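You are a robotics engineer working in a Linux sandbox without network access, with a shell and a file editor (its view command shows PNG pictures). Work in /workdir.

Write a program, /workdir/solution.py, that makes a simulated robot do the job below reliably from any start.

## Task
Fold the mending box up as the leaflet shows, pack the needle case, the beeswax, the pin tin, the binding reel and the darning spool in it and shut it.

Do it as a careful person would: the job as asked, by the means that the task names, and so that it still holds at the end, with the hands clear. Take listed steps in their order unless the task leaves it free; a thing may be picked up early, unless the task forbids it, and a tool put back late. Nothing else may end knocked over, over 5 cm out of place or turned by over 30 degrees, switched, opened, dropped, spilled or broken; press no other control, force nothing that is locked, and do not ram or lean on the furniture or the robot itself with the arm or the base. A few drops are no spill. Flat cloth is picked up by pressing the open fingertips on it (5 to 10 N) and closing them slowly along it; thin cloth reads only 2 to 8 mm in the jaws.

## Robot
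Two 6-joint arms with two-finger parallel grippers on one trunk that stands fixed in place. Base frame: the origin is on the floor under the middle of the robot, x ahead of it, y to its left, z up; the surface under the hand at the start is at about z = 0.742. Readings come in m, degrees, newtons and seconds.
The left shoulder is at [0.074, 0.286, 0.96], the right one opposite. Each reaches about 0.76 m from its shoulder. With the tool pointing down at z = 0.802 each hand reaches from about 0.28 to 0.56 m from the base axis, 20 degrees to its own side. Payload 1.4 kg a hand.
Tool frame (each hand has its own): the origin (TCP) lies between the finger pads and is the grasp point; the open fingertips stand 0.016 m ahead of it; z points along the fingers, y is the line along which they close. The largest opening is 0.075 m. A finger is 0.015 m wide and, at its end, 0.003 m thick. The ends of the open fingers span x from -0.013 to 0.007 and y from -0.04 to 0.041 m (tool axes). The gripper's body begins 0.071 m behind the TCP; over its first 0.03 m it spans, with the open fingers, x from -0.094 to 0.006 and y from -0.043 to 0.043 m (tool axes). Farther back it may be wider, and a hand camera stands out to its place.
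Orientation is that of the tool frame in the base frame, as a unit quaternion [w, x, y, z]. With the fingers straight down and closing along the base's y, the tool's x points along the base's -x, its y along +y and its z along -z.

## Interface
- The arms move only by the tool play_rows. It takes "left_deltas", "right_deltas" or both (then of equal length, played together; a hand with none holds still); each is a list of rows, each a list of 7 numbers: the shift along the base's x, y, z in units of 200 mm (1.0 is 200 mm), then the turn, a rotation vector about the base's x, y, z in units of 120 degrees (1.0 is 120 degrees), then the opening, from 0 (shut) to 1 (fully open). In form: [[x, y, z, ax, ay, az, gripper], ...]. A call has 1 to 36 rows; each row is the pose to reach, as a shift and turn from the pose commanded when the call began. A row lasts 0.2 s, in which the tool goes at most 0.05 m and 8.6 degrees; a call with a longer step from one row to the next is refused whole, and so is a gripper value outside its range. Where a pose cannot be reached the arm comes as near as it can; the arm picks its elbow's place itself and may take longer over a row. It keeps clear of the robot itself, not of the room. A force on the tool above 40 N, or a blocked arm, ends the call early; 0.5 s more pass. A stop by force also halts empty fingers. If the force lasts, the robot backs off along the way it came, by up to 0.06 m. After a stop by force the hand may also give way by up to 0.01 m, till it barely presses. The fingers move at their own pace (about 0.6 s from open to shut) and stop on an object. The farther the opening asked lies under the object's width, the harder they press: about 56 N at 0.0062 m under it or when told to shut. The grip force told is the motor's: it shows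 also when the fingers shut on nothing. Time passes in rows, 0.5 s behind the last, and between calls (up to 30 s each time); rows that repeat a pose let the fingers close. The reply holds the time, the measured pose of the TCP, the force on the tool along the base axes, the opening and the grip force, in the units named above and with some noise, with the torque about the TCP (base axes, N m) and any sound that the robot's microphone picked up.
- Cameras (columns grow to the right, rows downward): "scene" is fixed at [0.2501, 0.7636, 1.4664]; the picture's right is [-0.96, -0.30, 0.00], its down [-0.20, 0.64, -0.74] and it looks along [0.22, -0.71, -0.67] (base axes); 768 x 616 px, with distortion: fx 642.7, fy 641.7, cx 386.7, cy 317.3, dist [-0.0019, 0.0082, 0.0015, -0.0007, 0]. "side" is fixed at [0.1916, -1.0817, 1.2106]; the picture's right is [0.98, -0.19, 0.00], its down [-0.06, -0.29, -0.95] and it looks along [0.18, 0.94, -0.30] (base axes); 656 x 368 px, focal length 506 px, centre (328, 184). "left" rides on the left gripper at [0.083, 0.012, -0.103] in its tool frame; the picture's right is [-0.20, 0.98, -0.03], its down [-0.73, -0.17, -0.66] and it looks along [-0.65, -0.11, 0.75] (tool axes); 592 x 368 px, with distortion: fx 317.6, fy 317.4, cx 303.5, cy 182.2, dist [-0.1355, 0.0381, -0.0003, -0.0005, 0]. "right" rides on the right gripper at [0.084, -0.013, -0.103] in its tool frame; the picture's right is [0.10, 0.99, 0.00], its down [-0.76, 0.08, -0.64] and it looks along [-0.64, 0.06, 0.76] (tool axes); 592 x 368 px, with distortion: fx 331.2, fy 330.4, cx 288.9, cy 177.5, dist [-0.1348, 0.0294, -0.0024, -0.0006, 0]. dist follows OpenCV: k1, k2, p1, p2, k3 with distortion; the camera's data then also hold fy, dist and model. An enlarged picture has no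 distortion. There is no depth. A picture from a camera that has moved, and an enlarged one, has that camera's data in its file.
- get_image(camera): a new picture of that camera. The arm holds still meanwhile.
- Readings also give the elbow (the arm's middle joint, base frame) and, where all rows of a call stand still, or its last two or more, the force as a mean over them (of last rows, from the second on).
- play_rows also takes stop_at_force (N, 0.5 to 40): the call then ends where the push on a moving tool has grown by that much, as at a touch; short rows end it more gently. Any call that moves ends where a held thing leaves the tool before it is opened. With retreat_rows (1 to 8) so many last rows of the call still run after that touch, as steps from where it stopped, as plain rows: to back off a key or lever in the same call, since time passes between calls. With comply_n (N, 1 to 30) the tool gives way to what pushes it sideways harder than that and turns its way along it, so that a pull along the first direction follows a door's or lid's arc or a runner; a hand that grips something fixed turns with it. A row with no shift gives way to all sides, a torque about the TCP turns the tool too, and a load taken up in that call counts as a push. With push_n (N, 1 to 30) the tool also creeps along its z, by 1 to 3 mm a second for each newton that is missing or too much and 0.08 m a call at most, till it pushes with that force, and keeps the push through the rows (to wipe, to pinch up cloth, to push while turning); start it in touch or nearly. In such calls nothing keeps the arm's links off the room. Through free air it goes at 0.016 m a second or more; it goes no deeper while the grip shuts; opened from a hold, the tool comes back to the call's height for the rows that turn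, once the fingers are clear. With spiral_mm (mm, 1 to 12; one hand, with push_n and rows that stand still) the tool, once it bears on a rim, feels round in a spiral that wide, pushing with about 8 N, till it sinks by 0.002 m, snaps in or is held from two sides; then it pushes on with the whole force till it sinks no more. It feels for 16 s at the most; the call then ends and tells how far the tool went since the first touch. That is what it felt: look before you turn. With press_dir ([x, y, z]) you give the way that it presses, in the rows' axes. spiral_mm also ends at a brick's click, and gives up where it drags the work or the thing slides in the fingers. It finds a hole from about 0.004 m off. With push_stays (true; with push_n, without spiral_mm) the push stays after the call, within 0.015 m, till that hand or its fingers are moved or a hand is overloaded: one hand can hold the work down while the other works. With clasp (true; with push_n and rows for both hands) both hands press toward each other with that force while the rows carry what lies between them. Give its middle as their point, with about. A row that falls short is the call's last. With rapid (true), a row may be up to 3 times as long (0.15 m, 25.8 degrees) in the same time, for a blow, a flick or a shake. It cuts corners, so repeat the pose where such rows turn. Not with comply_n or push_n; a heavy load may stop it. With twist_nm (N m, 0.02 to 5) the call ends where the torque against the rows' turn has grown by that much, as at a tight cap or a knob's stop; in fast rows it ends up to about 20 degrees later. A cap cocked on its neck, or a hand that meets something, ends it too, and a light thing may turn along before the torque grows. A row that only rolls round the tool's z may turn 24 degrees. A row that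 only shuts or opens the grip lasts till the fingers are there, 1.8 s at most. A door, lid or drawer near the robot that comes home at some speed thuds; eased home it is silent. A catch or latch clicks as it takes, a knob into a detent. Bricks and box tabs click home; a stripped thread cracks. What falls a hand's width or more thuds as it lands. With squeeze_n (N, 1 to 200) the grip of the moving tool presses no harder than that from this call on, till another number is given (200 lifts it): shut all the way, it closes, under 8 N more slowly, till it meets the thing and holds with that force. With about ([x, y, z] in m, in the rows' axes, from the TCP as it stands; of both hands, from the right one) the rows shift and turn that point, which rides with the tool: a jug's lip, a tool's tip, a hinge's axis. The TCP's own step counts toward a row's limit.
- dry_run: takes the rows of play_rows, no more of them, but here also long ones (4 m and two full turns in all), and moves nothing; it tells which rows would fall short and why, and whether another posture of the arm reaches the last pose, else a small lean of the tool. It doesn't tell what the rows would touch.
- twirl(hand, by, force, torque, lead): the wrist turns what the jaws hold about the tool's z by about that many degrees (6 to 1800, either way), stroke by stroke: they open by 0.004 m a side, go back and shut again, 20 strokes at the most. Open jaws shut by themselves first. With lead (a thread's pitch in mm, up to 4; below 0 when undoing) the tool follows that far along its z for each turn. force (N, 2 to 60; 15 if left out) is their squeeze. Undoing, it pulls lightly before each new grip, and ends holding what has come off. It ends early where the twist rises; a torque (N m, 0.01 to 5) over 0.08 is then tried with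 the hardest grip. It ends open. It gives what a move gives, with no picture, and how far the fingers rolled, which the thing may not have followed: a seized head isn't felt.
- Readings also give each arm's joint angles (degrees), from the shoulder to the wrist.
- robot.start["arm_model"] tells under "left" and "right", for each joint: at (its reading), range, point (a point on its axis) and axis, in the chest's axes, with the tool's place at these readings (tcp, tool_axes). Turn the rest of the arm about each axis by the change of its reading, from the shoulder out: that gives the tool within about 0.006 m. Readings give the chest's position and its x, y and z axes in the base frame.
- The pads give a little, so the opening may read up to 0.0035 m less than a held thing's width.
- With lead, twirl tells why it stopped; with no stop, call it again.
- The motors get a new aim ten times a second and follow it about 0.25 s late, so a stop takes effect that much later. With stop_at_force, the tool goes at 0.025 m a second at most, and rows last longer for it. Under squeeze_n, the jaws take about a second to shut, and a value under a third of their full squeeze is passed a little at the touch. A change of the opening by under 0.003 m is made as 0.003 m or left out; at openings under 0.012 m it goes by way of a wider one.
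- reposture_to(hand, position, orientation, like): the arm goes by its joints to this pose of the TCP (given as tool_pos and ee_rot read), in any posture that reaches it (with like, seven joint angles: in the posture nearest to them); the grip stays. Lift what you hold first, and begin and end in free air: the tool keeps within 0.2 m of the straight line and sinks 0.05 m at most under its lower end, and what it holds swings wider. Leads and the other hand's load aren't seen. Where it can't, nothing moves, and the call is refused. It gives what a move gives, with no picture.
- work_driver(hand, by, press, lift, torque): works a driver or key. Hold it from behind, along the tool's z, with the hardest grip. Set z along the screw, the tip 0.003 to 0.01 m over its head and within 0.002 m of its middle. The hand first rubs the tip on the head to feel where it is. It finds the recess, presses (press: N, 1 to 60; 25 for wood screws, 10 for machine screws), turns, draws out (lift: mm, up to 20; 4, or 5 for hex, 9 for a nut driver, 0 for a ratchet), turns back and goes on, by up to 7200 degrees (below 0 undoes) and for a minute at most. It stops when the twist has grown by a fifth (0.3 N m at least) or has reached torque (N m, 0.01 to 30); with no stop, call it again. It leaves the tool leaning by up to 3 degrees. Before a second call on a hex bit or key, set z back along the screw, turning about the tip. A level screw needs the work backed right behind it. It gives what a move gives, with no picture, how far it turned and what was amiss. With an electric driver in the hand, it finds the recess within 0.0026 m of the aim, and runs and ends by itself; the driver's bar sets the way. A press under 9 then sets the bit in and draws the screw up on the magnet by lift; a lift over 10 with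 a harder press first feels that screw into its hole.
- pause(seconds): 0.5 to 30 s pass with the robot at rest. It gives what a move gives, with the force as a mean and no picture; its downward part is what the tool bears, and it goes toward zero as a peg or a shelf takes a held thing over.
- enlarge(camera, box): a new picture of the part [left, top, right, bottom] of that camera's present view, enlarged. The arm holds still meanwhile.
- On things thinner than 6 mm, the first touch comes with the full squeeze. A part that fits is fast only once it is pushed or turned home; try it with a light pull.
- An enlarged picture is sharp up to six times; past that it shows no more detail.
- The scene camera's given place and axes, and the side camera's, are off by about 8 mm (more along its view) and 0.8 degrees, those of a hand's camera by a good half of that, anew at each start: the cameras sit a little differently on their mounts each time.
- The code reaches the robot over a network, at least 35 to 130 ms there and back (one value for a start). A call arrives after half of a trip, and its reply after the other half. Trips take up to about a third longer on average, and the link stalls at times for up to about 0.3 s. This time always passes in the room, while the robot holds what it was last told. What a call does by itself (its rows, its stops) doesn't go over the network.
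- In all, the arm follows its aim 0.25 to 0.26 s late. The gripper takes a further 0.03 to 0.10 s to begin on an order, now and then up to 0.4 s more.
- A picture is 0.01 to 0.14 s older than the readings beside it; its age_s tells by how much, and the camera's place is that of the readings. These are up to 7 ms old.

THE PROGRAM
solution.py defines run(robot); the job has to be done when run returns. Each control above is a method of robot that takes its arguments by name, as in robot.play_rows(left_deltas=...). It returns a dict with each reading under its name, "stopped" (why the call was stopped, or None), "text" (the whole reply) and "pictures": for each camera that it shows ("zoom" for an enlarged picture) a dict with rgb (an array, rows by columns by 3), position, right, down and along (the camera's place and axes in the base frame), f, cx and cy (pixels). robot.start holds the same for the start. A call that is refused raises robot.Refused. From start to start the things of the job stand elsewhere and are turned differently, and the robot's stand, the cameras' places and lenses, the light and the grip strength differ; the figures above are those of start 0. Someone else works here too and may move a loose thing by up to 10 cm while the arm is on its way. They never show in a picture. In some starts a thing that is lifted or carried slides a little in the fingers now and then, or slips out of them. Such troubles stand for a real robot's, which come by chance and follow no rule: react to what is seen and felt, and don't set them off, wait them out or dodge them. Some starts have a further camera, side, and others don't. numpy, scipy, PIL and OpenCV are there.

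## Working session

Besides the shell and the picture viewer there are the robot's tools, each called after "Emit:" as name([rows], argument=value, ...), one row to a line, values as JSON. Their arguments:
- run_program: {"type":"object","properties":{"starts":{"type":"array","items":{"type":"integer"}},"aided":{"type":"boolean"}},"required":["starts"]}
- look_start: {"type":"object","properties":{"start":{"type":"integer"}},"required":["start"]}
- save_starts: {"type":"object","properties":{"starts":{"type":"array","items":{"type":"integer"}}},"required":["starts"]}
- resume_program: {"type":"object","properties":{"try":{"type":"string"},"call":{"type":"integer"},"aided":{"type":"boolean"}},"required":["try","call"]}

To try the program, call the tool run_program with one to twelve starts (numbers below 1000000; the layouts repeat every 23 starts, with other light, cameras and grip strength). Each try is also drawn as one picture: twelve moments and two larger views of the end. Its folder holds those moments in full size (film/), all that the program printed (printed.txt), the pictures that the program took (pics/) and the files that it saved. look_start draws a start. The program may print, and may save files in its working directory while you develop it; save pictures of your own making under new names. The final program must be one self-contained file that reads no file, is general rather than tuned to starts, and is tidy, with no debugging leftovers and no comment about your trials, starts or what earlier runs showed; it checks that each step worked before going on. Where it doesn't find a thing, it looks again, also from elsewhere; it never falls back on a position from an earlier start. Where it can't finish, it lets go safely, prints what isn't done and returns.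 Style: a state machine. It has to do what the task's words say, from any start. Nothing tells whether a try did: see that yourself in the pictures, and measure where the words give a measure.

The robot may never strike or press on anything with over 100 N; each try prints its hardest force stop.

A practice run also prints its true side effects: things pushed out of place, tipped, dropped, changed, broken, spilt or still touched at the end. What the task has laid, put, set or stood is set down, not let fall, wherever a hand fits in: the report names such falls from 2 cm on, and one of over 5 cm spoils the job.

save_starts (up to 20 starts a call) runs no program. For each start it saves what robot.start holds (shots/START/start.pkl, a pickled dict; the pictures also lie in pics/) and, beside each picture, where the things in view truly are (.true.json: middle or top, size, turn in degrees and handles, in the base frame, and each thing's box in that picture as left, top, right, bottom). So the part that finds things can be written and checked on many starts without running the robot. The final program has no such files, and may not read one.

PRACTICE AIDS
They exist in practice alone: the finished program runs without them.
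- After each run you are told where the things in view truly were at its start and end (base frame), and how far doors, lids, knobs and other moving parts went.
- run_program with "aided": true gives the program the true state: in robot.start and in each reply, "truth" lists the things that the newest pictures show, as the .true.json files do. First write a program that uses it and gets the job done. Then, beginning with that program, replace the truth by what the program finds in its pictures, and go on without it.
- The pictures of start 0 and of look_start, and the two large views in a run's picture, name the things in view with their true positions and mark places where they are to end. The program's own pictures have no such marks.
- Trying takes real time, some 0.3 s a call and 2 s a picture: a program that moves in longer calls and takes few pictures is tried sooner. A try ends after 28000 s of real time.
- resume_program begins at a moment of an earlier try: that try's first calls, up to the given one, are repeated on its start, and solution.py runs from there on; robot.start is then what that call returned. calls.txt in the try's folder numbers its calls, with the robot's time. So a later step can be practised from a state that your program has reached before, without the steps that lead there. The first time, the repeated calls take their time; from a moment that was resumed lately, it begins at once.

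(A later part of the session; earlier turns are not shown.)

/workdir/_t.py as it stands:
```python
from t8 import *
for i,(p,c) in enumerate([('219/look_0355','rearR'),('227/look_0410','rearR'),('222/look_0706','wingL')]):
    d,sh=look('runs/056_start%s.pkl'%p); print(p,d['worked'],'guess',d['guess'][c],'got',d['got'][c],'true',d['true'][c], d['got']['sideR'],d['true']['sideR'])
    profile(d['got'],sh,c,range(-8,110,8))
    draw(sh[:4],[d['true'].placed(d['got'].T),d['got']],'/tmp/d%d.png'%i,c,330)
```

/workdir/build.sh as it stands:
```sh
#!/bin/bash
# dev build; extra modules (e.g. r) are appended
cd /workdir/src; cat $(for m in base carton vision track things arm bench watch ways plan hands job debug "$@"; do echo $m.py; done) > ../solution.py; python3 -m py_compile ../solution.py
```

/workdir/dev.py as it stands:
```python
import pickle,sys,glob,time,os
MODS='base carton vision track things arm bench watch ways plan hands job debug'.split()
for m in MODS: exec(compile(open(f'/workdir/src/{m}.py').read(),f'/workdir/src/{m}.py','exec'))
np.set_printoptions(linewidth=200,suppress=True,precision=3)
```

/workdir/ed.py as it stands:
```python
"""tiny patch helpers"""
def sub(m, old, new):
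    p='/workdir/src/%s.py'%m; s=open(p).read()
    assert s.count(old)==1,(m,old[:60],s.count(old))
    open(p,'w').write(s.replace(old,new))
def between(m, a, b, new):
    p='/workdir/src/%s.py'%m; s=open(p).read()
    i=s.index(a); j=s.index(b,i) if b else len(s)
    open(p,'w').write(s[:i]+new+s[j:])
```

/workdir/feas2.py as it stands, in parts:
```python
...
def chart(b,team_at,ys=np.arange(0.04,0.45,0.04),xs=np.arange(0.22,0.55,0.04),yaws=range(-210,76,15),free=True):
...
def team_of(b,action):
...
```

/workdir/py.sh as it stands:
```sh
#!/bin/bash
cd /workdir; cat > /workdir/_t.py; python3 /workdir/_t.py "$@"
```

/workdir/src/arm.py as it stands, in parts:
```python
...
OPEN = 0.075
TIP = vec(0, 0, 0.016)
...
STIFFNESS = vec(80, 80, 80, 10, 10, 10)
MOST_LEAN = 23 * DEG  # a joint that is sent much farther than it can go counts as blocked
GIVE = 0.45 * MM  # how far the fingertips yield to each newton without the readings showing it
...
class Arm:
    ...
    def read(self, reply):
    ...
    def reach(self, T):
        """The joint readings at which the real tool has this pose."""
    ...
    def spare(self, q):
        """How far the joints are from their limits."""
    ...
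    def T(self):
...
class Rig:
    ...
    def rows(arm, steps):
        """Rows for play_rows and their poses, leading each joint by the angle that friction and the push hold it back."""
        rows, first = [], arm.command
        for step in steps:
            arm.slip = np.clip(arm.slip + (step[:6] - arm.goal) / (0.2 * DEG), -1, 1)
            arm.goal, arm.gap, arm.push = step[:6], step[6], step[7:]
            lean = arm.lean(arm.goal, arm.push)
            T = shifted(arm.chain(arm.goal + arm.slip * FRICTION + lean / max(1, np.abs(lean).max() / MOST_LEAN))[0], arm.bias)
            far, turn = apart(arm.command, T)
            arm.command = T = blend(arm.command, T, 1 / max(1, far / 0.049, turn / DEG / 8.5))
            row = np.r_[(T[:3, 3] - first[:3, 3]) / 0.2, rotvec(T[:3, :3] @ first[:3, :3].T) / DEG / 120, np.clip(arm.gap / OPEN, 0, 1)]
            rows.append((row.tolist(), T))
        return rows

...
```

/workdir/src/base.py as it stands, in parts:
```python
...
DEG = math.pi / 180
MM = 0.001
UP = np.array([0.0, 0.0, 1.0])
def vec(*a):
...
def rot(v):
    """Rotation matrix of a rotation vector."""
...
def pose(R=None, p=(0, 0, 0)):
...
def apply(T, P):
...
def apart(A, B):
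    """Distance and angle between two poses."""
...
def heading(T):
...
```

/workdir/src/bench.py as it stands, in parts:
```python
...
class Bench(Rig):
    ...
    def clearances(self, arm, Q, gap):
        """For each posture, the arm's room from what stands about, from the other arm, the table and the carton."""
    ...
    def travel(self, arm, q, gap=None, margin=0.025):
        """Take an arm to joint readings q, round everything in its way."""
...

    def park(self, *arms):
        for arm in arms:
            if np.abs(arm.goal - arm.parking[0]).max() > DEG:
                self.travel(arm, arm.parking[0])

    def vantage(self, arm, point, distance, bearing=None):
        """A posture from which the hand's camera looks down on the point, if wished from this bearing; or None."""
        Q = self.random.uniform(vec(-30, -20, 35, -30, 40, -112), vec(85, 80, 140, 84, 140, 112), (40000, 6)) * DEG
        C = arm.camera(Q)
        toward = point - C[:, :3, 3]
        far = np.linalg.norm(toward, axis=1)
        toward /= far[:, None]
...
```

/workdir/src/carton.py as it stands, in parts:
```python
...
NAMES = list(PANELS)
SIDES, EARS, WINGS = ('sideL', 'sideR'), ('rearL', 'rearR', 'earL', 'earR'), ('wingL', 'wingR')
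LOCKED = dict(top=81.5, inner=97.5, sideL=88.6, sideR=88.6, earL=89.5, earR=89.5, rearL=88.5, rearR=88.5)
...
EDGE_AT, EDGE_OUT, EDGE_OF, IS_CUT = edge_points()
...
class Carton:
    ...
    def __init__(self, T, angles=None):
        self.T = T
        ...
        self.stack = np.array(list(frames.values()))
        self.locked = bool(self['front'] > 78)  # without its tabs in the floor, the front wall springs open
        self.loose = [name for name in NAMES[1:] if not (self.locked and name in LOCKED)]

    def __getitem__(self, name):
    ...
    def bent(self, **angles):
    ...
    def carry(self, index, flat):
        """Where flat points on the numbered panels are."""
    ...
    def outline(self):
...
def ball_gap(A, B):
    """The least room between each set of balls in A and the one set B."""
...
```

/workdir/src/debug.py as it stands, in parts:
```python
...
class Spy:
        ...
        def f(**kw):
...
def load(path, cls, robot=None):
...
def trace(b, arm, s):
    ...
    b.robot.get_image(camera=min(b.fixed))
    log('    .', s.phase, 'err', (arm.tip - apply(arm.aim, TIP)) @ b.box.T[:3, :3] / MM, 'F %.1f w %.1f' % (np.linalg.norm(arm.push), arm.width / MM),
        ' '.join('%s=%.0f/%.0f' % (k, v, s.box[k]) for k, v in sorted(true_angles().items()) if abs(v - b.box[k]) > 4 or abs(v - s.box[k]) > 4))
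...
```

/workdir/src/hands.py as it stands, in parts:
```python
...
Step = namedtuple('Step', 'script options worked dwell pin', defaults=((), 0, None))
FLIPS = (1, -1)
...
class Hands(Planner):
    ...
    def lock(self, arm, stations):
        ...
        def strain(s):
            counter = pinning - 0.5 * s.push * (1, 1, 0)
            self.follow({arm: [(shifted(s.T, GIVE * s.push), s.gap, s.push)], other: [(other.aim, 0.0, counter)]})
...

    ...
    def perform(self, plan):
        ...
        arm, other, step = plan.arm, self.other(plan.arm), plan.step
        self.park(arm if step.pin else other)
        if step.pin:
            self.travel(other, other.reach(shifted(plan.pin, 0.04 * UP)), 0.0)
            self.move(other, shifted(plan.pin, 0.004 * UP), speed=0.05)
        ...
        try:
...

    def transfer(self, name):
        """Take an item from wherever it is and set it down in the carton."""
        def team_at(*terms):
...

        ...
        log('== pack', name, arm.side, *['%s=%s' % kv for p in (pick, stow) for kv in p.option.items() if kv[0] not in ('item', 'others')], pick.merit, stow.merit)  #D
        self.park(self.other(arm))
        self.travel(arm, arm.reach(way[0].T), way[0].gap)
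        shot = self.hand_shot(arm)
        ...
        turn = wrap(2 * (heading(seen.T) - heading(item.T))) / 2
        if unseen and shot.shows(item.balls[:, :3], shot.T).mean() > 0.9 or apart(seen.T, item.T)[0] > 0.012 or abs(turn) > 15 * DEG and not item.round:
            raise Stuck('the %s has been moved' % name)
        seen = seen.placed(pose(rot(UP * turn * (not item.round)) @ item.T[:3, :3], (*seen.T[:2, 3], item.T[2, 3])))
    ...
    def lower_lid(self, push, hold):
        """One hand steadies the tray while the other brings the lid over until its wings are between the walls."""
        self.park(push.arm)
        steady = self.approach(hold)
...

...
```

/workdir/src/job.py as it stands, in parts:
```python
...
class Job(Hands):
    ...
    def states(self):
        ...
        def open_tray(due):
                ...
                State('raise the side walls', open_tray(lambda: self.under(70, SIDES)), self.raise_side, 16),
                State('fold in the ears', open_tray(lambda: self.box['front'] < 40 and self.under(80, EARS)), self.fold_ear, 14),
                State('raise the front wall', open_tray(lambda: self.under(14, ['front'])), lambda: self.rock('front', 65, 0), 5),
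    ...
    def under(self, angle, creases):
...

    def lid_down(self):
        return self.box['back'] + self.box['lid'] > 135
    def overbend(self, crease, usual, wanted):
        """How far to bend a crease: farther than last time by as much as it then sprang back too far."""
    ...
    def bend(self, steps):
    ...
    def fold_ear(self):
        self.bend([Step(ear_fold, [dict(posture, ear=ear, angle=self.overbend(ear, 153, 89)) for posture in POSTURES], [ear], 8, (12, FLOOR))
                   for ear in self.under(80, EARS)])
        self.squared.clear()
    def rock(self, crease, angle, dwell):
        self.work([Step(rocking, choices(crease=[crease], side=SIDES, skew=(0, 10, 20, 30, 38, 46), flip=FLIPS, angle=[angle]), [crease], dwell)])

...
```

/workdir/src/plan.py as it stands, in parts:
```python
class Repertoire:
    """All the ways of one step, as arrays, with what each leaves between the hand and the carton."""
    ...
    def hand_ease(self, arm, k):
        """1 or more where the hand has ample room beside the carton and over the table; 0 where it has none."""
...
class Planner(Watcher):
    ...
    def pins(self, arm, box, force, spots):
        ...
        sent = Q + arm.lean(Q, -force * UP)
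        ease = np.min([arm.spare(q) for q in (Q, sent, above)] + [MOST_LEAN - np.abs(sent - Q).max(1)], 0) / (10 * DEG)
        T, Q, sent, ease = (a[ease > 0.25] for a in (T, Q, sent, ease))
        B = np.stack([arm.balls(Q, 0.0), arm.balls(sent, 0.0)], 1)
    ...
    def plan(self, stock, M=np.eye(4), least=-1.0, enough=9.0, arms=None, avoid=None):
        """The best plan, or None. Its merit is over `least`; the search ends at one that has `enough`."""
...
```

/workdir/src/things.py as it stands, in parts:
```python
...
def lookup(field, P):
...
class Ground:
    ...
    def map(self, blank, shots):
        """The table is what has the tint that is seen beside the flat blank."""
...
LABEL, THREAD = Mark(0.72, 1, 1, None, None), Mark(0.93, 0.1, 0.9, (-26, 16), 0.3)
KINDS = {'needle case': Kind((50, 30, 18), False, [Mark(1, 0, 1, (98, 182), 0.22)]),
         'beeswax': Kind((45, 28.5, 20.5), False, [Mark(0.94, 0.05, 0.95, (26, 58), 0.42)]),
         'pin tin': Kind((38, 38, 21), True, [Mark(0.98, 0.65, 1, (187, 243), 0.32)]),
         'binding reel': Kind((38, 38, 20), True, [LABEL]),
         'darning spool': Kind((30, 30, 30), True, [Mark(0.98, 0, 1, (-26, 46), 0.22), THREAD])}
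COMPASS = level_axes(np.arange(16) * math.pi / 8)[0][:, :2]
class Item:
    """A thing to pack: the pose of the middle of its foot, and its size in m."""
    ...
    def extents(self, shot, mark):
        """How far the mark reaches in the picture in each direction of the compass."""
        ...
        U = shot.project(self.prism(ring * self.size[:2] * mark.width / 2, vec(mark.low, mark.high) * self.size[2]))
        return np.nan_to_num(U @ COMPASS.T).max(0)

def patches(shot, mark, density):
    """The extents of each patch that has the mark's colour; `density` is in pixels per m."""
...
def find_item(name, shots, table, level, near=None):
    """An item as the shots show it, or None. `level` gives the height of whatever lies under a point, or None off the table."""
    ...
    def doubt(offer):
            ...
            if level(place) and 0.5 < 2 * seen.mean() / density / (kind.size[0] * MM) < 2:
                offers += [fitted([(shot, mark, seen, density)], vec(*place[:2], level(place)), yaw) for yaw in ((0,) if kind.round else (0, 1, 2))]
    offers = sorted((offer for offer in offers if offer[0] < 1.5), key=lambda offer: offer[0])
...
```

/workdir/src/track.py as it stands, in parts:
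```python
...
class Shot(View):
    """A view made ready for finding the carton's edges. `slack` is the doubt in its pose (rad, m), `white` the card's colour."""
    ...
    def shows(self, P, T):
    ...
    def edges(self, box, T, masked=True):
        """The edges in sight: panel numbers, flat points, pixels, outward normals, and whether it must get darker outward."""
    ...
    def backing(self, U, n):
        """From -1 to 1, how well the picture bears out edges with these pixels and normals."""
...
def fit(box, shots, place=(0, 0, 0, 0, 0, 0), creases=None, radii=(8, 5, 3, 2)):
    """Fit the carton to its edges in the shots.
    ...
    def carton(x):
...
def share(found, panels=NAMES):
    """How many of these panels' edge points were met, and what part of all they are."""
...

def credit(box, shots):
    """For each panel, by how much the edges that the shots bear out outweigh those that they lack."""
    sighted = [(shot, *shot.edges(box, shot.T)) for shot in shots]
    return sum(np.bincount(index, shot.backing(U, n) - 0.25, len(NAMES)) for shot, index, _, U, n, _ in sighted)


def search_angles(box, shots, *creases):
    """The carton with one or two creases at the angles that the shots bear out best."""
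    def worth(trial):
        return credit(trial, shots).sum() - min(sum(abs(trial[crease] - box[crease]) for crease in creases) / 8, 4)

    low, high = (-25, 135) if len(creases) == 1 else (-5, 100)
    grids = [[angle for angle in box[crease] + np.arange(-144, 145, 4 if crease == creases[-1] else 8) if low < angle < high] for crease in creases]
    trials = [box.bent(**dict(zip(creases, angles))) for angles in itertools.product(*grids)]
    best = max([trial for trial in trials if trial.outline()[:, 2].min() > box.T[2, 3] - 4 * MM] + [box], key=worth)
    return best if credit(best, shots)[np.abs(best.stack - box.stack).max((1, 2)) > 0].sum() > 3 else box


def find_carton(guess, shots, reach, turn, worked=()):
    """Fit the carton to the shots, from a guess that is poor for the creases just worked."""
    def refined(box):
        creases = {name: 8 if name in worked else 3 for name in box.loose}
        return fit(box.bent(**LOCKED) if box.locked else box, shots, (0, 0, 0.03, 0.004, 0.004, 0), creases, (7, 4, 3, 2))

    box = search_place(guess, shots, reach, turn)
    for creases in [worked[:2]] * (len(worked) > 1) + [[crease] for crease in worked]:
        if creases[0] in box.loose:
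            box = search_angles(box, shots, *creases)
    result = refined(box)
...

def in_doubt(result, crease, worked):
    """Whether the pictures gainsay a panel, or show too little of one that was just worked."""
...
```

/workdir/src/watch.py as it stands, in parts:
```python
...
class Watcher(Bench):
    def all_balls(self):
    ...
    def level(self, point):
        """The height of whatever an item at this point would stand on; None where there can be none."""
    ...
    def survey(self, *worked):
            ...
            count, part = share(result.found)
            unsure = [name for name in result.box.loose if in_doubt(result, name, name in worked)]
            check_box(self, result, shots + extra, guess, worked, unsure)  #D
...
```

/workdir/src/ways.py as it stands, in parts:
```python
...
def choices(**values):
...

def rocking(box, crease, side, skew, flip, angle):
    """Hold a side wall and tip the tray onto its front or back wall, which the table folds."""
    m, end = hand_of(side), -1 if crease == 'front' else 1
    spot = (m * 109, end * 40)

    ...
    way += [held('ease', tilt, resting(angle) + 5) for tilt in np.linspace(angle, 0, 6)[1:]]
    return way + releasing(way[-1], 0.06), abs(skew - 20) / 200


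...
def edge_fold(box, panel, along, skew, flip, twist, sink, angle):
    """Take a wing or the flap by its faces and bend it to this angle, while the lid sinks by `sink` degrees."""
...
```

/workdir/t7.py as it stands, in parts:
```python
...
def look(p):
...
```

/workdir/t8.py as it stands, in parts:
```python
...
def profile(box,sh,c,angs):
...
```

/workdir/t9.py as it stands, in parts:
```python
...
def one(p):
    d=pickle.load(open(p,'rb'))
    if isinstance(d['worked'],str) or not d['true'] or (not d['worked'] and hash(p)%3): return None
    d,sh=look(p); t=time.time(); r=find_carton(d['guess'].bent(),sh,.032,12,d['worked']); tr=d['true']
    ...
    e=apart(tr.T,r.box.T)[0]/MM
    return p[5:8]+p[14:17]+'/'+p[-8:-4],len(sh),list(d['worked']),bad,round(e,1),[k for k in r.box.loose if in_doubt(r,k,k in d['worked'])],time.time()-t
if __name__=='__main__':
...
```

View /tmp/m.png

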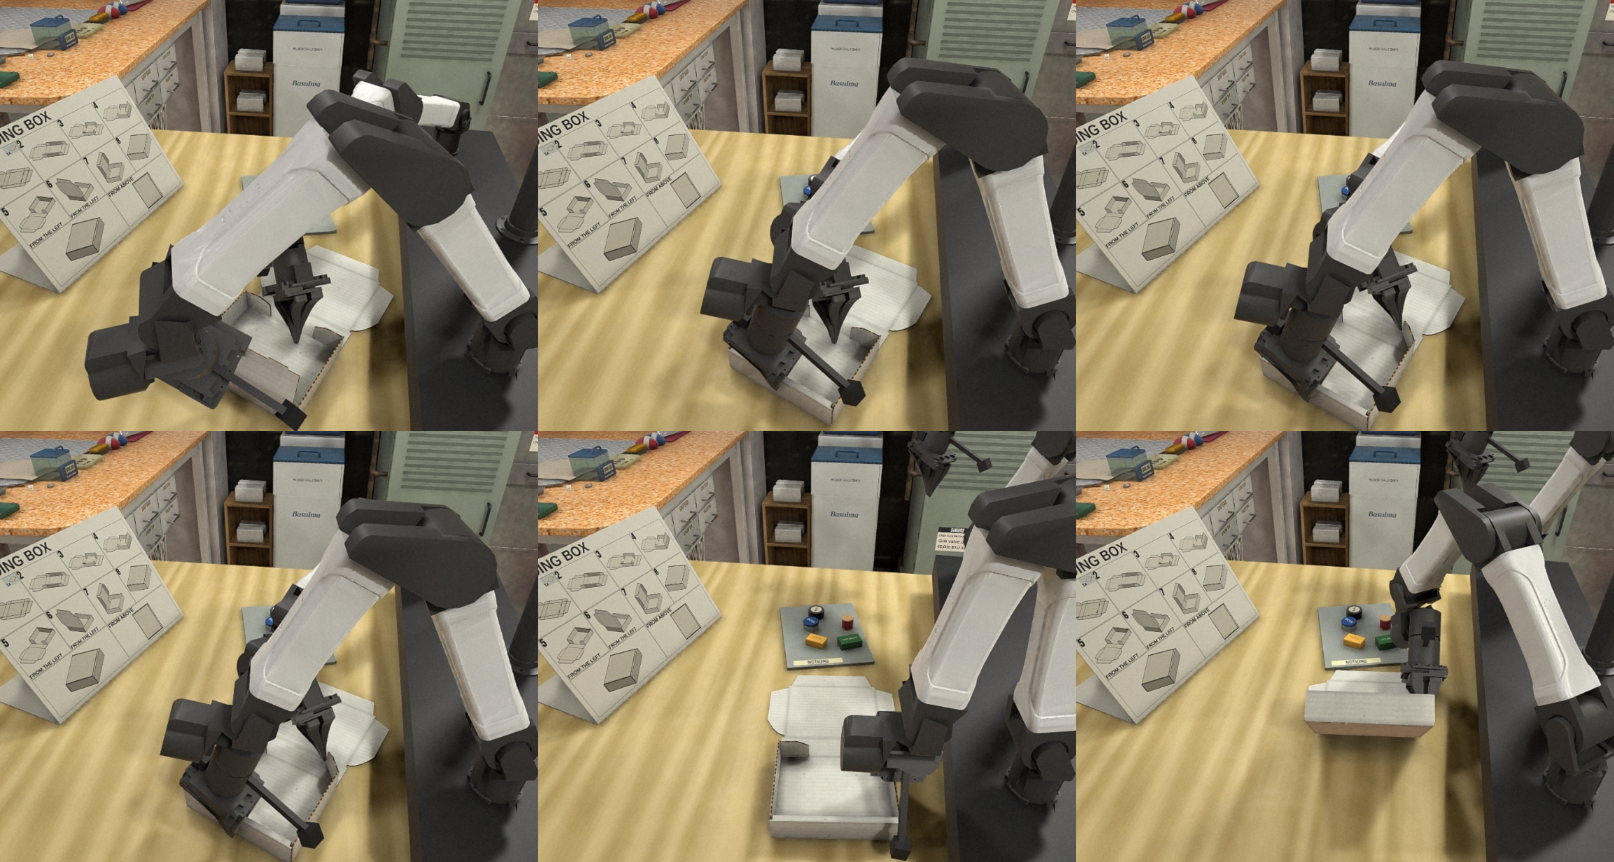

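```bash
cd /workdir && ./py.sh <<'EOF'
from ed import *
sub('carton', '''        self.locked = bool(self['front'] > 78)  # without its tabs in the floor, the front wall springs open
        self.loose = [name for name in NAMES[1:] if not (self.locked and name in LOCKED)]
''', '''        self.locked = bool(self['front'] > 70)  # without its tabs in the floor, the front wall springs open
        self.held = {name: angle for name, angle in LOCKED.items() if self.locked and (self['back'] > 20 or not name.startswith('rear'))}
        self.loose = [name for name in NAMES[1:] if name not in self.held]
''')
sub('track', "return fit(box.bent(**LOCKED) if box.locked else box, shots,", "return fit(box.bent(front=89, **box.held) if box.locked else box, shots,")
between('track', 'def credit(', 'def find_carton', '''def credit(box, shots):
    """For each panel, by how much the edges that the shots bear out outweigh those that they lack. Edges that coincide count as one."""
    total = np.zeros(len(NAMES))
    for shot in shots:
        index, flat, U, n, _ = shot.edges(box, shot.T)
        span = 6 * MM * shot.f[0] / np.linalg.norm(box.carry(index, flat) - shot.T[:3, 3], axis=1)
        crowd = np.maximum(1 - cdist(U, U) / np.maximum(span, 8), 0).sum(0) / np.maximum(span, 8) * span
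        total += np.bincount(index, (shot.backing(U, n) - 0.25) / np.maximum(crowd / 1.6, 1), len(NAMES))
    return total


def search_angles(box, shots, *creases):
    """The carton with one or two creases at the angles that the shots bear out best."""
    def moved(trial):
        return np.abs(trial.stack - box.stack).max((1, 2)) > 0

    def worth(trial):
        if (trial.outline()[moved(trial)[EDGE_OF], 2] < box.T[2, 3] - 5 * MM).any():
            return -np.inf
        return credit(trial, shots).sum() - min(sum(abs(trial[crease] - box[crease]) for crease in creases) / 8, 4)

    low, high = (-25, 135) if len(creases) == 1 else (-5, 100)
    grids = [[angle for angle in box[crease] + np.arange(-144, 145, 4 if crease == creases[-1] else 8) if low < angle < high] for crease in creases]
    best = max([box] + [box.bent(**dict(zip(creases, angles))) for angles in itertools.product(*grids)], key=worth)
    return best if credit(best, shots)[moved(best)].sum() > 3 else box


''')
from t8 import *
for i,(p,c) in enumerate([('219/look_0351','rearR'),('219/look_0355','rearR'),('227/look_0404','rearR'),('222/look_0706','wingL')]):
    d,sh=look('runs/056_start%s.pkl'%p); print(p,d['worked'],'guess',d['guess'][c],'got',d['got'][c],'true',d['true'][c], d['got']['sideR'],d['true']['sideR'])
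    profile(d['got'],sh,c,range(-8,110,8))
EOF
```

```text
219/look_0351 ('rearR',) guess 63.08328563381116 got 2.5899820641666116 true 88.7 80.09862309135042 80.5
-8 363 | 0 366 | 8 355 | 16 354 | 24 352 | 32 352 | 40 352 | 48 354 | 56 356 | 64 357 | 72 357 | 80 363 | 88 372 | 96 371 | 104 364 | 
219/look_0355 ('rearR',) guess 63.08328563381116 got 0.34118667020348514 true 88.7 80.20213559007856 80.5
-8 559 | 0 560 | 8 539 | 16 534 | 24 534 | 32 534 | 40 535 | 48 540 | 56 545 | 64 550 | 72 552 | 80 562 | 88 578 | 96 571 | 104 558 | 
227/look_0404 ('rearR',) guess 60.16199987029528 got 57.61025297125184 true 1.7 85.70456688778005 85.3
-8 347 | 0 358 | 8 354 | 16 351 | 24 348 | 32 341 | 40 332 | 48 329 | 56 325 | 64 324 | 72 324 | 80 324 | 88 325 | 96 322 | 104 322 | 
222/look_0706 ('wingL',) guess 94.78787878787878 got 48.72428367567494 true 89.1 88.6 88.88743940957804
-8 285 | 0 286 | 8 290 | 16 302 | 24 319 | 32 323 | 40 314 | 48 326 | 56 329 | 64 304 | 72 305 | 80 311 | 88 322 | 96 326 | 104 310 | 
```

```bash
cd /workdir && ./py.sh <<'EOF'
from ed import *
between('track', 'def in_doubt', None, '''def lead(box, shots, crease):
    """By how much the shots bear out a crease's angle better than any quite different one."""
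    rivals = [box.bent(**{crease: angle}) for angle in range(0, 105, 4) if abs(angle - box[crease]) > 20]
    return credit(box, shots).sum() - max(credit(rival, shots).sum() for rival in rivals)


def in_doubt(result, shots, crease, worked):
    """Whether the pictures gainsay a panel, or leave open how one stands that was just worked."""
    sought = sum((f['index'] == NAMES.index(crease)).sum() for f in result.found)
    gainsaid = share(result.found, [crease])[1] < 0.4 and sought > 20
    return gainsaid or worked and (result.doubt.get(crease, 9) > 1.2 or lead(result.box, shots, crease) < 6)
''')
sub('watch','in_doubt(result, name, name in worked)','in_doubt(result, shots + extra, name, name in worked)')
s=open('t9.py').read()
s=s.replace("in_doubt(r,k,","in_doubt(r,sh,k,").replace("list(d['worked']),bad","{k:round(lead(r.box,sh,k)) for k in d['worked'] if k in r.box.loose},bad").replace("hash(p)%3","int(p[-8:-4])%4")
s+="    print('leads',np.percentile([min(r[2].values()) for r in R if r[2]],[2,5,10,20,30,50]))\n"
open('t9.py','w').write(s)
EOF
sed -i 's/in_doubt(r,k,/in_doubt(r,sh,k,/' t7.py; time python3 t9.py 'runs/056*/look_*.pkl'
```

```text
056220/0950 2 {'back': 113, 'lid': 45} {'flap': -19} 1.7 []
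056221/0949 2 {'back': 65, 'lid': 61} {'flap': -31} 6.5 []
056222/0706 2 {'wingL': 0} {'wingL': -40} 0.4 ['wingL']
056222/0745 3 {'wingR': 40} {'wingL': -39} 0.9 []
056225/1018 2 {'back': 90, 'lid': 31} {'flap': -21} 5.5 []
339 looks; doubted 54 wrong 5 unflagged 4 time 3.0
leads [ 7.98 10.   13.   16.   18.   24.  ]
real	8m45.514s
user	17m12.561s
sys	0m4.120s
```

```bash
cd /workdir && sed -i 's/lead(result.box, shots, crease) < 6/lead(result.box, shots, crease) < 9/' src/track.py && ./py.sh <<'EOF'
from dev import *
b=load('runs/056_start216/ck_stuck734.pkl',Job)
way=edge_fold(b.box,panel='wingL',along=40,skew=30,flip=-1,twist=18,sink=0,angle=150)[0]
a=b.right; q=a.reach(way[0].T)
print(b.left.goal/DEG,a.goal/DEG,q/DEG,b.clearances(a,np.array([a.goal,q]),way[0].gap))
b=load('runs/056_start226/ck_pack_items.pkl',Job); it=b.items['needle case']; print(it.T[:3,3],heading(it.T)/DEG)
for n in (784,791,798,805,812):
    b=load('runs/056_start226/ck_stuck%d.pkl'%n,Job); it=b.items['needle case']; print(n,it.T[:3,3],heading(it.T)/DEG,it.scale,it.note)
print(apply(b.off,[0.606,-0.182,0.763]),heading(b.off)/DEG-45)
EOF
python3 pic.py 056_start226 0.7 781 782 784
```

```text
[ 22. -28. 114.  70.  90.   0.] [-45. -28. 114.  70.  90.   0.] [ 76.893  54.53   78.365 -16.852 128.047   1.513] [[0.044 0.421 0.177 0.4  ]
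 [0.04  0.015 0.073 0.031]]
[ 0.611 -0.187  0.75 ] -0.9953708521222039
784 [ 0.613 -0.19   0.75 ] 133.0936221641928 0.9895741071707567 1/0.6
791 [ 0.614 -0.19   0.75 ] 133.29389485136878 0.9825336482179791 1/0.7
798 [ 0.617 -0.189  0.749] 126.32515360080525 0.9830179102380566 1/1.4
805 [ 0.612 -0.191  0.751] 133.5360634516765 0.9912295783959924 1/0.4
812 [ 0.612 -0.19   0.751] 134.37046995661342 0.9921150474653243 1/0.2
[ 0.611 -0.188  0.76 ] -45.39869604947129
```

View /tmp/m.png

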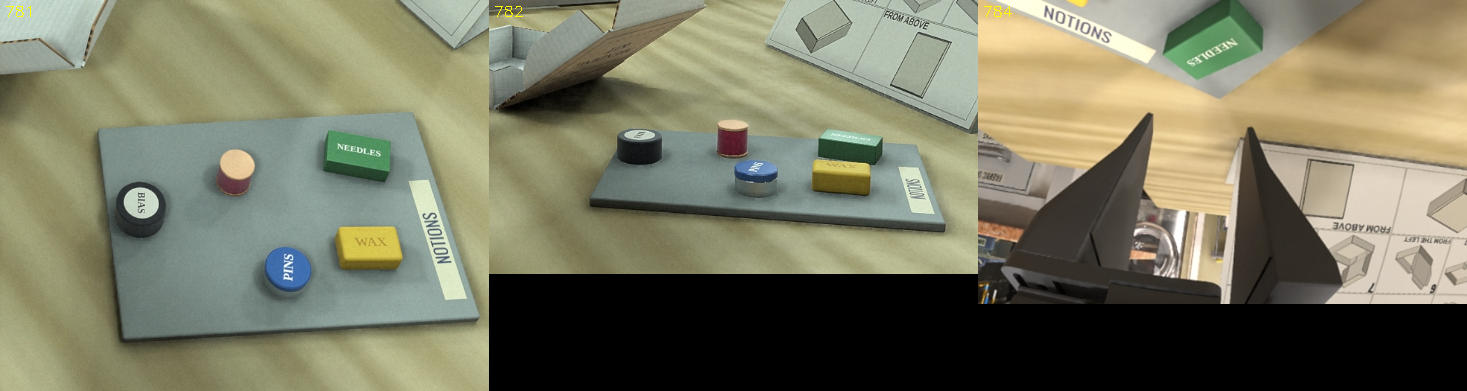

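```bash
cd /workdir && cat src/vision.py | head -30; cat > t10.py <<'EOF'
from dev import *
import json
def pics_of(d):
    pc=[int(c[0]) for c in map(str.split,open(d+'/calls.txt')) if c[-1] in('get_image','enlarge')]
    P=sorted(glob.glob(d+'/pics/*.png'),key=lambda p:int(p.split('/')[-1].split('_')[0])); n=min(len(P),len(pc)); return dict(zip(pc[-n:],P[-n:]))
def pic(p):
    j=json.load(open(p[:-4]+'.json')); j['rgb']=cv2.imread(p)[...,::-1].copy(); return j
EOF
./py.sh <<'EOF'
from t10 import *
d='runs/056_start226'; P=pics_of(d); b=load(d+'/ck_pack_items.pkl',Job)
print({k:v for k,v in pic(P[781]).items() if k!='rgb'})
sh=[Shot(pic(P[n]),b.fixed[c].T,b.all_balls(),white=b.white[c]) for n,c in((781,'scene'),(782,'side'))]
for S in (sh,sh[:1],sh[1:]):
  for k in ('needle case','beeswax'):
    it=find_item(k,S,b.table,b.level); print(k,it and (it.T[:3,3],heading(it.T)/DEG%180,it.scale,it.note))
EOF
```

```text
class View:
    """A picture with its lens and the camera's pose (x right, y down, z along)."""

    def __init__(self, pic):
        self.rgb = np.asarray(pic['rgb'])
        self.h, self.w = self.rgb.shape[:2]
        axes = np.column_stack([pic['right'], pic['down'], pic['along']])
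        self.T = pose(Rot.from_matrix(axes).as_matrix(), pic['position'])
        self.f = vec(pic['f'], pic.get('fy', pic['f']))
        self.c = vec(pic['cx'], pic['cy']) - 0.5
        self.dist = np.array(pic.get('dist', np.zeros(5)), float)

    def project(self, P, T=None):
        """Pixels of points; nan for those outside the lens's field."""
        T = self.T if T is None else T
        Q = (np.asarray(P, float) - T[:3, 3]) @ T[:3, :3]
        z = np.where(Q[..., 2] > 0.01, Q[..., 2], np.nan)
        x, y = Q[..., 0] / z, Q[..., 1] / z
        k1, k2, p1, p2, k3 = self.dist
        r = x * x + y * y
        g = np.where(r < 2.5, 1 + r * (k1 + r * (k2 + r * k3)), np.nan)
        u = x * g + 2 * p1 * x * y + p2 * (r + 2 * x * x)
        v = y * g + p1 * (r + 2 * y * y) + 2 * p2 * x * y
        return np.stack([u, v], -1) * self.f + self.c

    def rays(self, U):
        K = np.array([[self.f[0], 0, self.c[0]], [0, self.f[1], self.c[1]], [0, 0, 1]])
        xy = cv2.undistortPoints(np.asarray(U, float).reshape(-1, 1, 2), K, self.dist).reshape(-1, 2)
{'position': [0.0829, -0.4902, 1.6383], 'right': [0.8401, -0.5425, 0.0], 'down': [-0.4145, -0.6419, -0.6451], 'along': [0.35, 0.542, -0.7641], 'f': 1911.3, 'cx': 29.3, 'cy': -68.3, 'age_s': 0.104}
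needle case (array([ 0.611, -0.189,  0.749]), 178.55447691424843, np.float64(0.9433473029389452), '1/1.3')
beeswax (array([ 0.56 , -0.256,  0.751]), 147.63869056962704, np.float64(1.0122466517994249), '2/0.5')
needle case None
beeswax (array([ 0.559, -0.256,  0.752]), 147.4457962964816, np.float64(1.0122811380003227), '1/0.4')
needle case (array([ 0.611, -0.189,  0.749]), 178.55447691424843, np.float64(0.9433473029389452), '1/1.3')
beeswax (array([ 0.559, -0.257,  0.752]), 138.81399221780285, np.float64(1.002831370938677), '1/0.7')
```

```bash
cd /workdir && ./py.sh <<'EOF'
from t10 import *
d='runs/056_start226'; P=pics_of(d); b=load(d+'/ck_pack_items.pkl',Job)
s=Shot(pic(P[781]),b.fixed['scene'].T,b.all_balls(),white=b.white['scene']); print(s.white)
H=cv2.cvtColor((s.colour / s.white).astype(np.float32), cv2.COLOR_RGB2HSV)
for u,v in((560,222),(560,265),(450,300),(300,100)): print(H[v,u],s.rgb[v,u])
m=KINDS['needle case'].marks[0]
for e in patches(s,m,1700): print(e@COMPASS/8,e.mean())
it=Item('needle case',pose(rot(UP*-45.4*DEG),(.611,-.188,.751))); e=it.extents(s,m); print('true',e@COMPASS/8,e.mean(), b.level(it.T[:3,3]), lookup(b.ground.taken,it.T[:3,3]))
for e2 in patches(s,m,1700): print(np.round(e2-e))
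cv2.imwrite('/tmp/m.png',np.hstack([((H[...,0]>98)&(H[...,0]<182)&(H[...,1]>t))[150:350,450:700]*255 for t in(.22,.32,.42)]).astype(np.uint8))
EOF
```

```text
[234.698 253.288 248.961]
[131.007   0.416   0.585] [ 81 148  95]
[126.99    0.385   0.273] [40 68 44]
[154.647   0.065   0.62 ] [137 158 150]
[46.22   0.273  0.68 ] [158 160 123]
[560.11  244.545] 52.14703284366986
[560.099 244.946] 51.01175717637797
true [558.668 244.455] 52.30635062786807 0.7514447393987862 -0.05590169943749475
[ 2.  3.  1.  0. -0. -1. -2. -2. -1. -0. -1. -1. -0. -0.  0.  1.]
[ 1.  2.  0. -1. -1. -2. -2. -3. -2. -1. -3. -3. -2. -1. -1. -0.]
```

```bash
cd /workdir && ./py.sh <<'EOF'
from t10 import *
import dev
d='runs/056_start226'; P=pics_of(d); b=load(d+'/ck_pack_items.pkl',Job)
s=Shot(pic(P[781]),b.fixed['scene'].T,b.all_balls(),white=b.white['scene'])
ls=dev.least_squares
def spy_(f,x,**k):
    r=ls(f,x,**k); print(x[3],r.x,np.sqrt((r.fun**2).mean()),r.nfev); return r
dev.least_squares=spy_
print(find_item('needle case',[s],b.table,b.level))
EOF
```

```text
0.0 [ 0.052  0.126  0.036 -0.117  0.141] 4.07347991571091 4
1.0 [0.014 0.159 0.167 0.996 0.166] 3.854276170969556 60
2.0 [ 0.059  0.28  -0.036  2.035 -0.141] 2.292356379902405 4
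0.0 [ 0.203  0.215 -0.069 -0.125 -0.273] 4.017692805604962 4
1.0 [ 0.028  0.11   0.11   0.996 -0.038] 3.8437934743297886 60
2.0 [ 0.211  0.358 -0.134  2.043 -0.538] 2.3275276802104927 5
None
```

```bash
cd /workdir && ./py.sh <<'EOF'
from t10 import *
import dev,scipy
print(scipy.__version__)
d='runs/056_start226'; P=pics_of(d); b=load(d+'/ck_pack_items.pkl',Job)
s=Shot(pic(P[781]),b.fixed['scene'].T,b.all_balls(),white=b.white['scene'])
ls=dev.least_squares
def spy_(f,x,**k):
    r=ls(f,x,**k); print(x[3],r.x,np.sqrt((r.fun**2).mean()),r.nfev,r.message)
    if x[3]==2:
        for h in(1e-8,1e-5,1e-2): print(h,(f(x+h*np.eye(5)[3])-f(x))[:8]/h)
    t=time.time(); r=ls(f,x,max_nfev=20); print('   trf',r.x,np.sqrt((r.fun**2).mean()),r.nfev,time.time()-t)
    return r
dev.least_squares=spy_
print(find_item('needle case',[s],b.table,b.level))
EOF
```

```text
1.16.1
0.0 [ 0.052  0.126  0.036 -0.117  0.141] 4.07347991571091 4 `ftol` termination condition is satisfied.
   trf [ 0.052  0.126  0.036 -0.117  0.141] 4.073479915736948 4 0.012495279312133789
1.0 [0.014 0.159 0.167 0.996 0.166] 3.854276170969556 60 The maximum number of function evaluations is exceeded.
   trf [0.    0.    0.    0.996 0.   ] 3.866819753129251 20 0.012139320373535156
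2.0 [ 0.059  0.28  -0.036  2.035 -0.141] 2.292356379902405 4 `ftol` termination condition is satisfied.
1e-08 [ -4.235 -11.841   7.112  -1.302  -9.518 -16.285  12.255   4.892]
1e-05 [ -4.235 -11.841   7.112  -1.302  -9.518 -16.285  12.255   4.892]
0.01 [ -4.356 -11.951   6.991  -1.419  -9.613 -16.343  12.174   4.783]
   trf [ 0.059  0.28  -0.036  2.035 -0.141] 2.2923563798940516 4 0.003997802734375
0.0 [ 0.203  0.215 -0.069 -0.125 -0.273] 4.017692805604962 4 `ftol` termination condition is satisfied.
   trf [ 0.203  0.214 -0.069 -0.125 -0.273] 4.017692805655991 4 0.00524139404296875
1.0 [ 0.028  0.11   0.11   0.996 -0.038] 3.8437934743297886 60 The maximum number of function evaluations is exceeded.
   trf [ 0.     0.     0.     0.996 -0.   ] 3.8481238240143285 20 0.010436773300170898
2.0 [ 0.211  0.358 -0.134  2.043 -0.538] 2.3275276802104927 5 `ftol` termination condition is satisfied.
1e-08 [ -4.235 -11.843   7.111  -1.304  -9.52  -16.288  12.258   4.893]
1e-05 [ -4.236 -11.843   7.111  -1.304  -9.521 -16.288  12.258   4.893]
0.01 [ -4.356 -11.953   6.99   -1.42   -9.615 -16.345  12.177   4.785]
   trf [ 0.211  0.358 -0.134  2.043 -0.538] 2.327527680175444 5 0.006155729293823242
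None
```

```bash
cd /workdir && ./py.sh <<'EOF'
from ed import *
sub('things', "for yaw in ((0,) if kind.round else (0, 1, 2))]", "for yaw in np.arange(1 if kind.round else 10) * 18 * DEG]")
sub('things', "return np.nan_to_num(U @ COMPASS.T).max(0)", "return np.nan_to_num(np.clip(U, 0, (shot.w, shot.h)) @ COMPASS.T).max(0)")
sub('hands', '''    def transfer(self, name):
        """Take an item from wherever it is and set it down in the carton."""''', '''    def transfer(self, name, looks=3):
        """Take an item from wherever it is and set it down in the carton. Where the hand finds it elsewhere, it plans again."""''')
sub('hands', '''        if unseen and shot.shows(item.balls[:, :3], shot.T).mean() > 0.9 or apart(seen.T, item.T)[0] > 0.012 or abs(turn) > 15 * DEG and not item.round:
            raise''', '''        elsewhere = apart(seen.T, item.T)[0] > 0.012 or abs(turn) > 15 * DEG and not item.round
        if elsewhere and looks > 1:
            return self.transfer(name, looks - 1)
        if elsewhere or unseen and shot.shows(item.balls[:, :3], shot.T).mean() > 0.9:
            raise''')
# parking
between('bench', '    def park(', '    def vantage', '''    def park(self, *arms, clear_of=()):
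        """Stand the arms aside where they hide least, clear of each other and of these sets of balls."""
        for arm in arms + arms[:-1]:
            other = self.other(arm)
            balls = np.vstack([other.balls(other.goal, other.gap), *clear_of])
            q = max(arm.parking, key=lambda q: min(ball_gap(arm.balls(q, OPEN), balls), 0.06))
            if np.abs(arm.goal - q).max() > DEG:
                self.travel(arm, q)

''')
sub('hands', '''        self.park(arm if step.pin else other)
        if step.pin:
''', '''        if not step.pin:
            self.park(other, clear_of=[plan.swept])
        else:
            self.park(arm, clear_of=[other.balls(other.reach(plan.pin), 0.0)])
''')
sub('hands', "        self.park(self.other(arm))\n        self.travel(arm, arm.reach(way[0].T), way[0].gap)", "        self.park(self.other(arm), clear_of=[pick.swept, stow.swept])\n        self.travel(arm, arm.reach(way[0].T), way[0].gap)")
sub('hands', "self.park(push.arm)", "self.park(push.arm, clear_of=[hold.swept])")
# lean limits
sub('arm', "MOST_LEAN = 23 * DEG ", "MOST_LEAN = vec(10, 10, 10, 19, 22, 22) * DEG ")
sub('arm', "np.abs(lean).max() / MOST_LEAN))", "np.abs(lean / MOST_LEAN).max()))")
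sub('plan', "        ease = np.min([arm.spare(q) for q in (Q, sent, above)] + [MOST_LEAN - np.abs(sent - Q).max(1)], 0) / (10 * DEG)\n",
 "        ease = np.min([arm.spare(q) / (10 * DEG) for q in (Q, sent, above)] + [2.4 - 1.7 * np.abs((sent - Q) / MOST_LEAN).max(1)], 0)\n")
sub('hands', "pinning - 0.5 * s.push", "pinning - 0.3 * s.push")
# ears
sub('job', "open_tray(lambda: self.box['front'] < 40 and self.under(80, EARS)), self.fold_ear", "self.open_ears, self.fold_ear")
sub('job', "for ear in self.under(80, EARS)])", "for ear in self.open_ears()])")
sub('job', '''    def lid_down(self):''', '''    def open_ears(self):
        """The ears that are neither folded in nor held by the wall behind them."""
        return [ear for ear in self.under(80, EARS) if self.under(40, ['front' if ear.startswith('ear') else 'back']) and ear in self.box.loose]

    def lid_down(self):''')
sub('debug', "'F %.1f w %.1f' % (np.linalg.norm(arm.push), arm.width / MM),", "'F %.1f w %.1f' % (np.linalg.norm(arm.push), arm.width / MM), *[('pin', np.round((o.tip - apply(o.aim, TIP)) @ b.box.T[:3, :3] / MM).tolist()) for o in [b.other(arm)] if s.phase == 'lock'],")
EOF
grep -n "overbend" src/job.py; grep -h "== \(ear\|edge\)_fold" runs/05[26]*/log.txt | grep -o "\(ear\|panel\)=[a-z]*\|angle=[0-9]*" | paste - - | sort | uniq -c
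```

```text
70:    def overbend(self, crease, usual, wanted):
113:        self.bend([Step(ear_fold, [dict(posture, ear=ear, angle=self.overbend(ear, 153, 89)) for posture in POSTURES], [ear], 8, (12, FLOOR))
142:        bends = [('flap', self.overbend('flap', 108, 52), 0)] if self.box['flap'] < 42 else []
143:        bends += [(wing, 100, 0) if self.box[wing] < 30 else (wing, self.overbend(wing, 150, 89), 10) for wing in self.under(82, WINGS)]
     34 ear=ear	angle=153
      1 ear=ear	angle=163
      1 ear=ear	angle=173
     34 ear=rear	angle=153
      2 ear=rear	angle=163
     13 panel=flap	angle=108
     25 panel=wing	angle=100
     29 panel=wing	angle=150
```

```bash
cd /workdir && cat feas2.py; ./py.sh <<'EOF'
from ed import *
between('job','    def overbend','    def bend(', '''    def overbend(self, crease, usual, wanted):
        """How far to bend a crease: farther than last time, if it then sprang back a little too far."""
        short = wanted - self.box[crease]
        return np.clip(self.bends.get(crease, 0) + min(short, 10), usual, usual + 20) if short < 22 else usual

''')
from feas2 import *
b=load('runs/056_start224/ck_stuck613.pkl',Job); b.box=b.box.bent(); b.setbacks=0
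chart(b, team_of(b, lambda:b.rock('back',90,10)), [.26,.3,.34,.38,.42,.46], [.12,.2,.28,.36,.42], range(-210,61,30))
EOF
```

```text
from dev import *
import dev
def chart(b,team_at,ys=np.arange(0.04,0.45,0.04),xs=np.arange(0.22,0.55,0.04),yaws=range(-210,76,15),free=True):
    print('     ',' '.join(('x=%.2f'%x).ljust(len(ys)) for x in xs))
    for yaw in yaws:
        row=[]
        for x in xs:
            s=''
            for y in ys:
                r=b.elbow_room(np.array([[x,y,yaw]],float))[0]
                if r<.018 and not free: s+=' '; continue
                w=worth(team_at(b.place((x,y,yaw))@inv(b.box.T),-.1,.7)); s+='.' if w<-1 else ('0123456789' if r>.018 else 'abcdefghij')[int(np.clip(w*10,0,9))]
            row.append(s)
        if ''.join(row).strip('. '): print('%5d'%yaw,'|'.join(row))
class Grab(Exception): pass
def team_of(b,action):
    def arrange(t): raise Grab(t)
    b.arrange=arrange
    try: action()
    except Grab as g: return g.args[0]
      x=0.12 x=0.20 x=0.28 x=0.36 x=0.42
```

```bash
cd /workdir && ./py.sh <<'EOF'
from feas2 import *
b=load('runs/056_start224/ck_stuck613.pkl',Job); b.box=b.box.bent(); b.setbacks=0
print({k:round(v) for k,v in b.box.angles.items()})
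st=Repertoire(b.box,Step(rocking, choices(crease=['back'], side=SIDES, skew=(0, 10, 20, 30, 38, 46,54,62), flip=FLIPS, angle=[90,80]), ['back'], 0))
for a in b.arms: print([(o['side'][-1],o['skew'],o['flip'],o['angle'],round(float(st.hand_ease(a,k)),2)) for k,o in enumerate(st.options) if st.hand_ease(a,k)>0])
b=load('runs/056_start224/ck_raise_back.pkl',Job); b.box=b.box.bent(); b.setbacks=0
print({k:round(v) for k,v in b.box.angles.items()})
chart(b, team_of(b, lambda:b.rock('back',90,10)), [.12,.2,.28,.36,.42],[.26,.3,.34,.38,.42,.46],  range(-210,61,30))
EOF
grep -h "== rocking" runs/056*/log.txt | cut -d' ' -f5- | sort | cut -c1-70
```

```text
{'sideL': 89, 'sideR': 89, 'earL': 90, 'earR': 90, 'rearL': 88, 'rearR': 88, 'front': 88, 'top': 82, 'inner': 98, 'back': 0, 'lid': 14, 'wingL': 2, 'wingR': 1, 'flap': 0}
[('L', 38, -1, 80, 0.83), ('L', 46, -1, 90, 0.19), ('L', 46, -1, 80, 1.76), ('R', 38, 1, 80, 0.84), ('R', 46, 1, 90, 0.2), ('R', 46, 1, 80, 1.64), ('R', 54, 1, 90, 0.04), ('R', 54, 1, 80, 0.04)]
[('L', 38, -1, 80, 0.83), ('L', 46, -1, 90, 0.19), ('L', 46, -1, 80, 1.33), ('L', 54, -1, 90, 0.31), ('L', 54, -1, 80, 0.31), ('R', 38, 1, 80, 0.84), ('R', 46, 1, 90, 0.2), ('R', 46, 1, 80, 1.53), ('R', 54, 1, 90, 0.26), ('R', 54, 1, 80, 0.26)]
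{'sideL': 89, 'sideR': 89, 'earL': 90, 'earR': 90, 'rearL': 88, 'rearR': 88, 'front': 89, 'top': 82, 'inner': 98, 'back': 0, 'lid': 0, 'wingL': 1, 'wingR': 1, 'flap': 0}
      x=0.26 x=0.30 x=0.34 x=0.38 x=0.42 x=0.46
 -180 .....|..2..|.b1..|..f..|..d..|.....
 -150 ...b.|.....|.....|....5|.....|.....
  -30 cc...|.....|.....|55...|4....|.....
    0 .....|..5..|...4.|...6.|...6.|..32.
left crease=back side=sideL skew=38 flip=-1 angle=90 0.5
left crease=back side=sideL skew=38 flip=-1 angle=90 0.55
left crease=back side=sideL skew=38 flip=-1 angle=90 0.56
left crease=back side=sideL skew=46 flip=-1 angle=90 0.44
left crease=back side=sideL skew=46 flip=-1 angle=90 0.53
left crease=back side=sideL skew=46 flip=-1 angle=90 0.8
left crease=back side=sideR skew=38 flip=1 angle=90 0.37
left crease=back side=sideR skew=38 flip=1 angle=90 0.4
left crease=back side=sideR skew=38 flip=1 angle=90 0.41
left crease=back side=sideR skew=46 flip=1 angle=90 0.27
left crease=front side=sideL skew=20 flip=-1 angle=65 0.69
left crease=front side=sideL skew=20 flip=1 angle=65 0.49
left crease=front side=sideL skew=20 flip=1 angle=65 0.97
left crease=front side=sideL skew=20 flip=1 angle=65 1.0
left crease=front side=sideL skew=20 flip=1 angle=65 1.0
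left crease=front side=sideL skew=20 flip=1 angle=65 1.0
left crease=front side=sideL skew=30 flip=1 angle=65 0.63
left crease=front side=sideR skew=20 flip=-1 angle=65 0.58
left crease=front side=sideR skew=20 flip=-1 angle=65 1.0
left crease=front side=sideR skew=30 flip=-1 angle=65 0.67
left crease=front side=sideR skew=46 flip=-1 angle=65 0.87
```

```bash
cd /workdir && ./py.sh <<'EOF'
from ed import *
sub('ways','def rocking(box, crease, side, skew, flip, angle):','def rocking(box, crease, side, along, skew, flip, angle):')
sub('ways','spot = (m * 109, end * 40)','spot = (m * 109, end * along)')
sub('ways','abs(skew - 20) / 200\n','abs(skew - 20) / 200 + (40 - along) / 100\n')
sub('job',"side=SIDES, skew=(0, 10, 20, 30, 38, 46)","side=SIDES, along=(40, 28, 15), skew=(0, 10, 20, 30, 38, 46)")
from feas2 import *
b=load('runs/056_start224/ck_stuck613.pkl',Job); b.box=b.box.bent(); b.setbacks=0
chart(b, team_of(b, lambda:b.rock('back',90,10)), [.12,.2,.28,.36,.42],[.26,.3,.34,.38,.42,.46],  range(-210,61,30))
EOF
./build.sh; for d in runs/056*; do echo ${d: -3} $(grep -h "== " $d/log.txt | awk '{print $4}' | uniq -c | awk '{printf "%s%s ", substr($2,1,5), ($1>1?$1:"")}'); done
```

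```text
      x=0.26 x=0.30 x=0.34 x=0.38 x=0.42 x=0.46
 -150 .....|.....|.....|....0|.....|.....
  -30 .....|.....|.....|.2...|0....|.....
    0 .....|..0..|.....|...1.|...3.|.....
216 ear_l2 towin ear_l towin side_ towin side_ carry side_2 carry ear_f2 carry ear_f carry ear_f carry rocki carry2 rolli rocki edge_ carry edge_ carry edge_5
217 ear_l side_ ear_l carry side_ carry side_ carry side_ carry ear_f carry ear_f carry ear_f carry ear_f rocki carry3 rolli carry rocki edge_ carry edge_ carry edge_ carry edge_2 pack carry pack2 carry pack carry pack carry stead lid_p tucki
218 ear_l towin ear_l towin side_2 carry side_2 carry ear_f2 carry ear_f carry ear_f carry rocki carry2 rolli carry rocki edge_2 carry edge_2 carry edge_ pack5 carry stead lid_p tucki
219 ear_l2 towin ear_l towin side_ dragg side_ carry side_ dragg carry side_ ear_f2 carry ear_f carry ear_f rocki carry4 rolli carry rocki edge_2 carry edge_ carry edge_2 pack6 carry stead lid_p tucki
220 ear_l towin side_2 carry ear_l side_2 ear_f carry ear_f carry ear_f carry ear_f rocki carry3 rolli carry rocki edge_2 carry edge_3 pack5 carry stead lid_p tucki
221 ear_l side_ dragg2 ear_l towin side_ dragg side_ carry side_ ear_f3 carry ear_f rocki carry2 rolli carry rocki edge_2 carry edge_ carry edge_2 pack5 carry stead lid_p tucki
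222 ear_l towin ear_l towin side_ carry side_ carry side_2 carry ear_f carry ear_f carry ear_f carry ear_f carry rocki carry2 rolli carry rocki edge_2 carry edge_ carry edge_2
223
224 ear_l2 side_ ear_l carry side_ carry side_ carry side_ ear_f carry ear_f2 carry ear_f carry rocki carry2 rolli carry rocki
225 ear_l side_ dragg2 ear_l towin side_ carry side_2 ear_f2 carry ear_f carry ear_f rocki carry2 rolli carry rocki edge_ carry edge_ carry edge_ carry edge_ carry edge_ pack7 carry stead lid_p tucki
226 ear_l3 towin side_2 carry side_ carry side_ ear_f2 carry ear_f carry ear_f rocki carry4 rolli rocki edge_ carry edge_ carry edge_ carry edge_ carry edge_ pack5
227 ear_l side_ ear_l carry side_ carry side_ carry side_ ear_f carry ear_f carry ear_f carry ear_f carry ear_f rocki carry3 rolli carry2 rolli carry2 rolli carry2 rolli carry2 rolli carry2 rolli carry2
```

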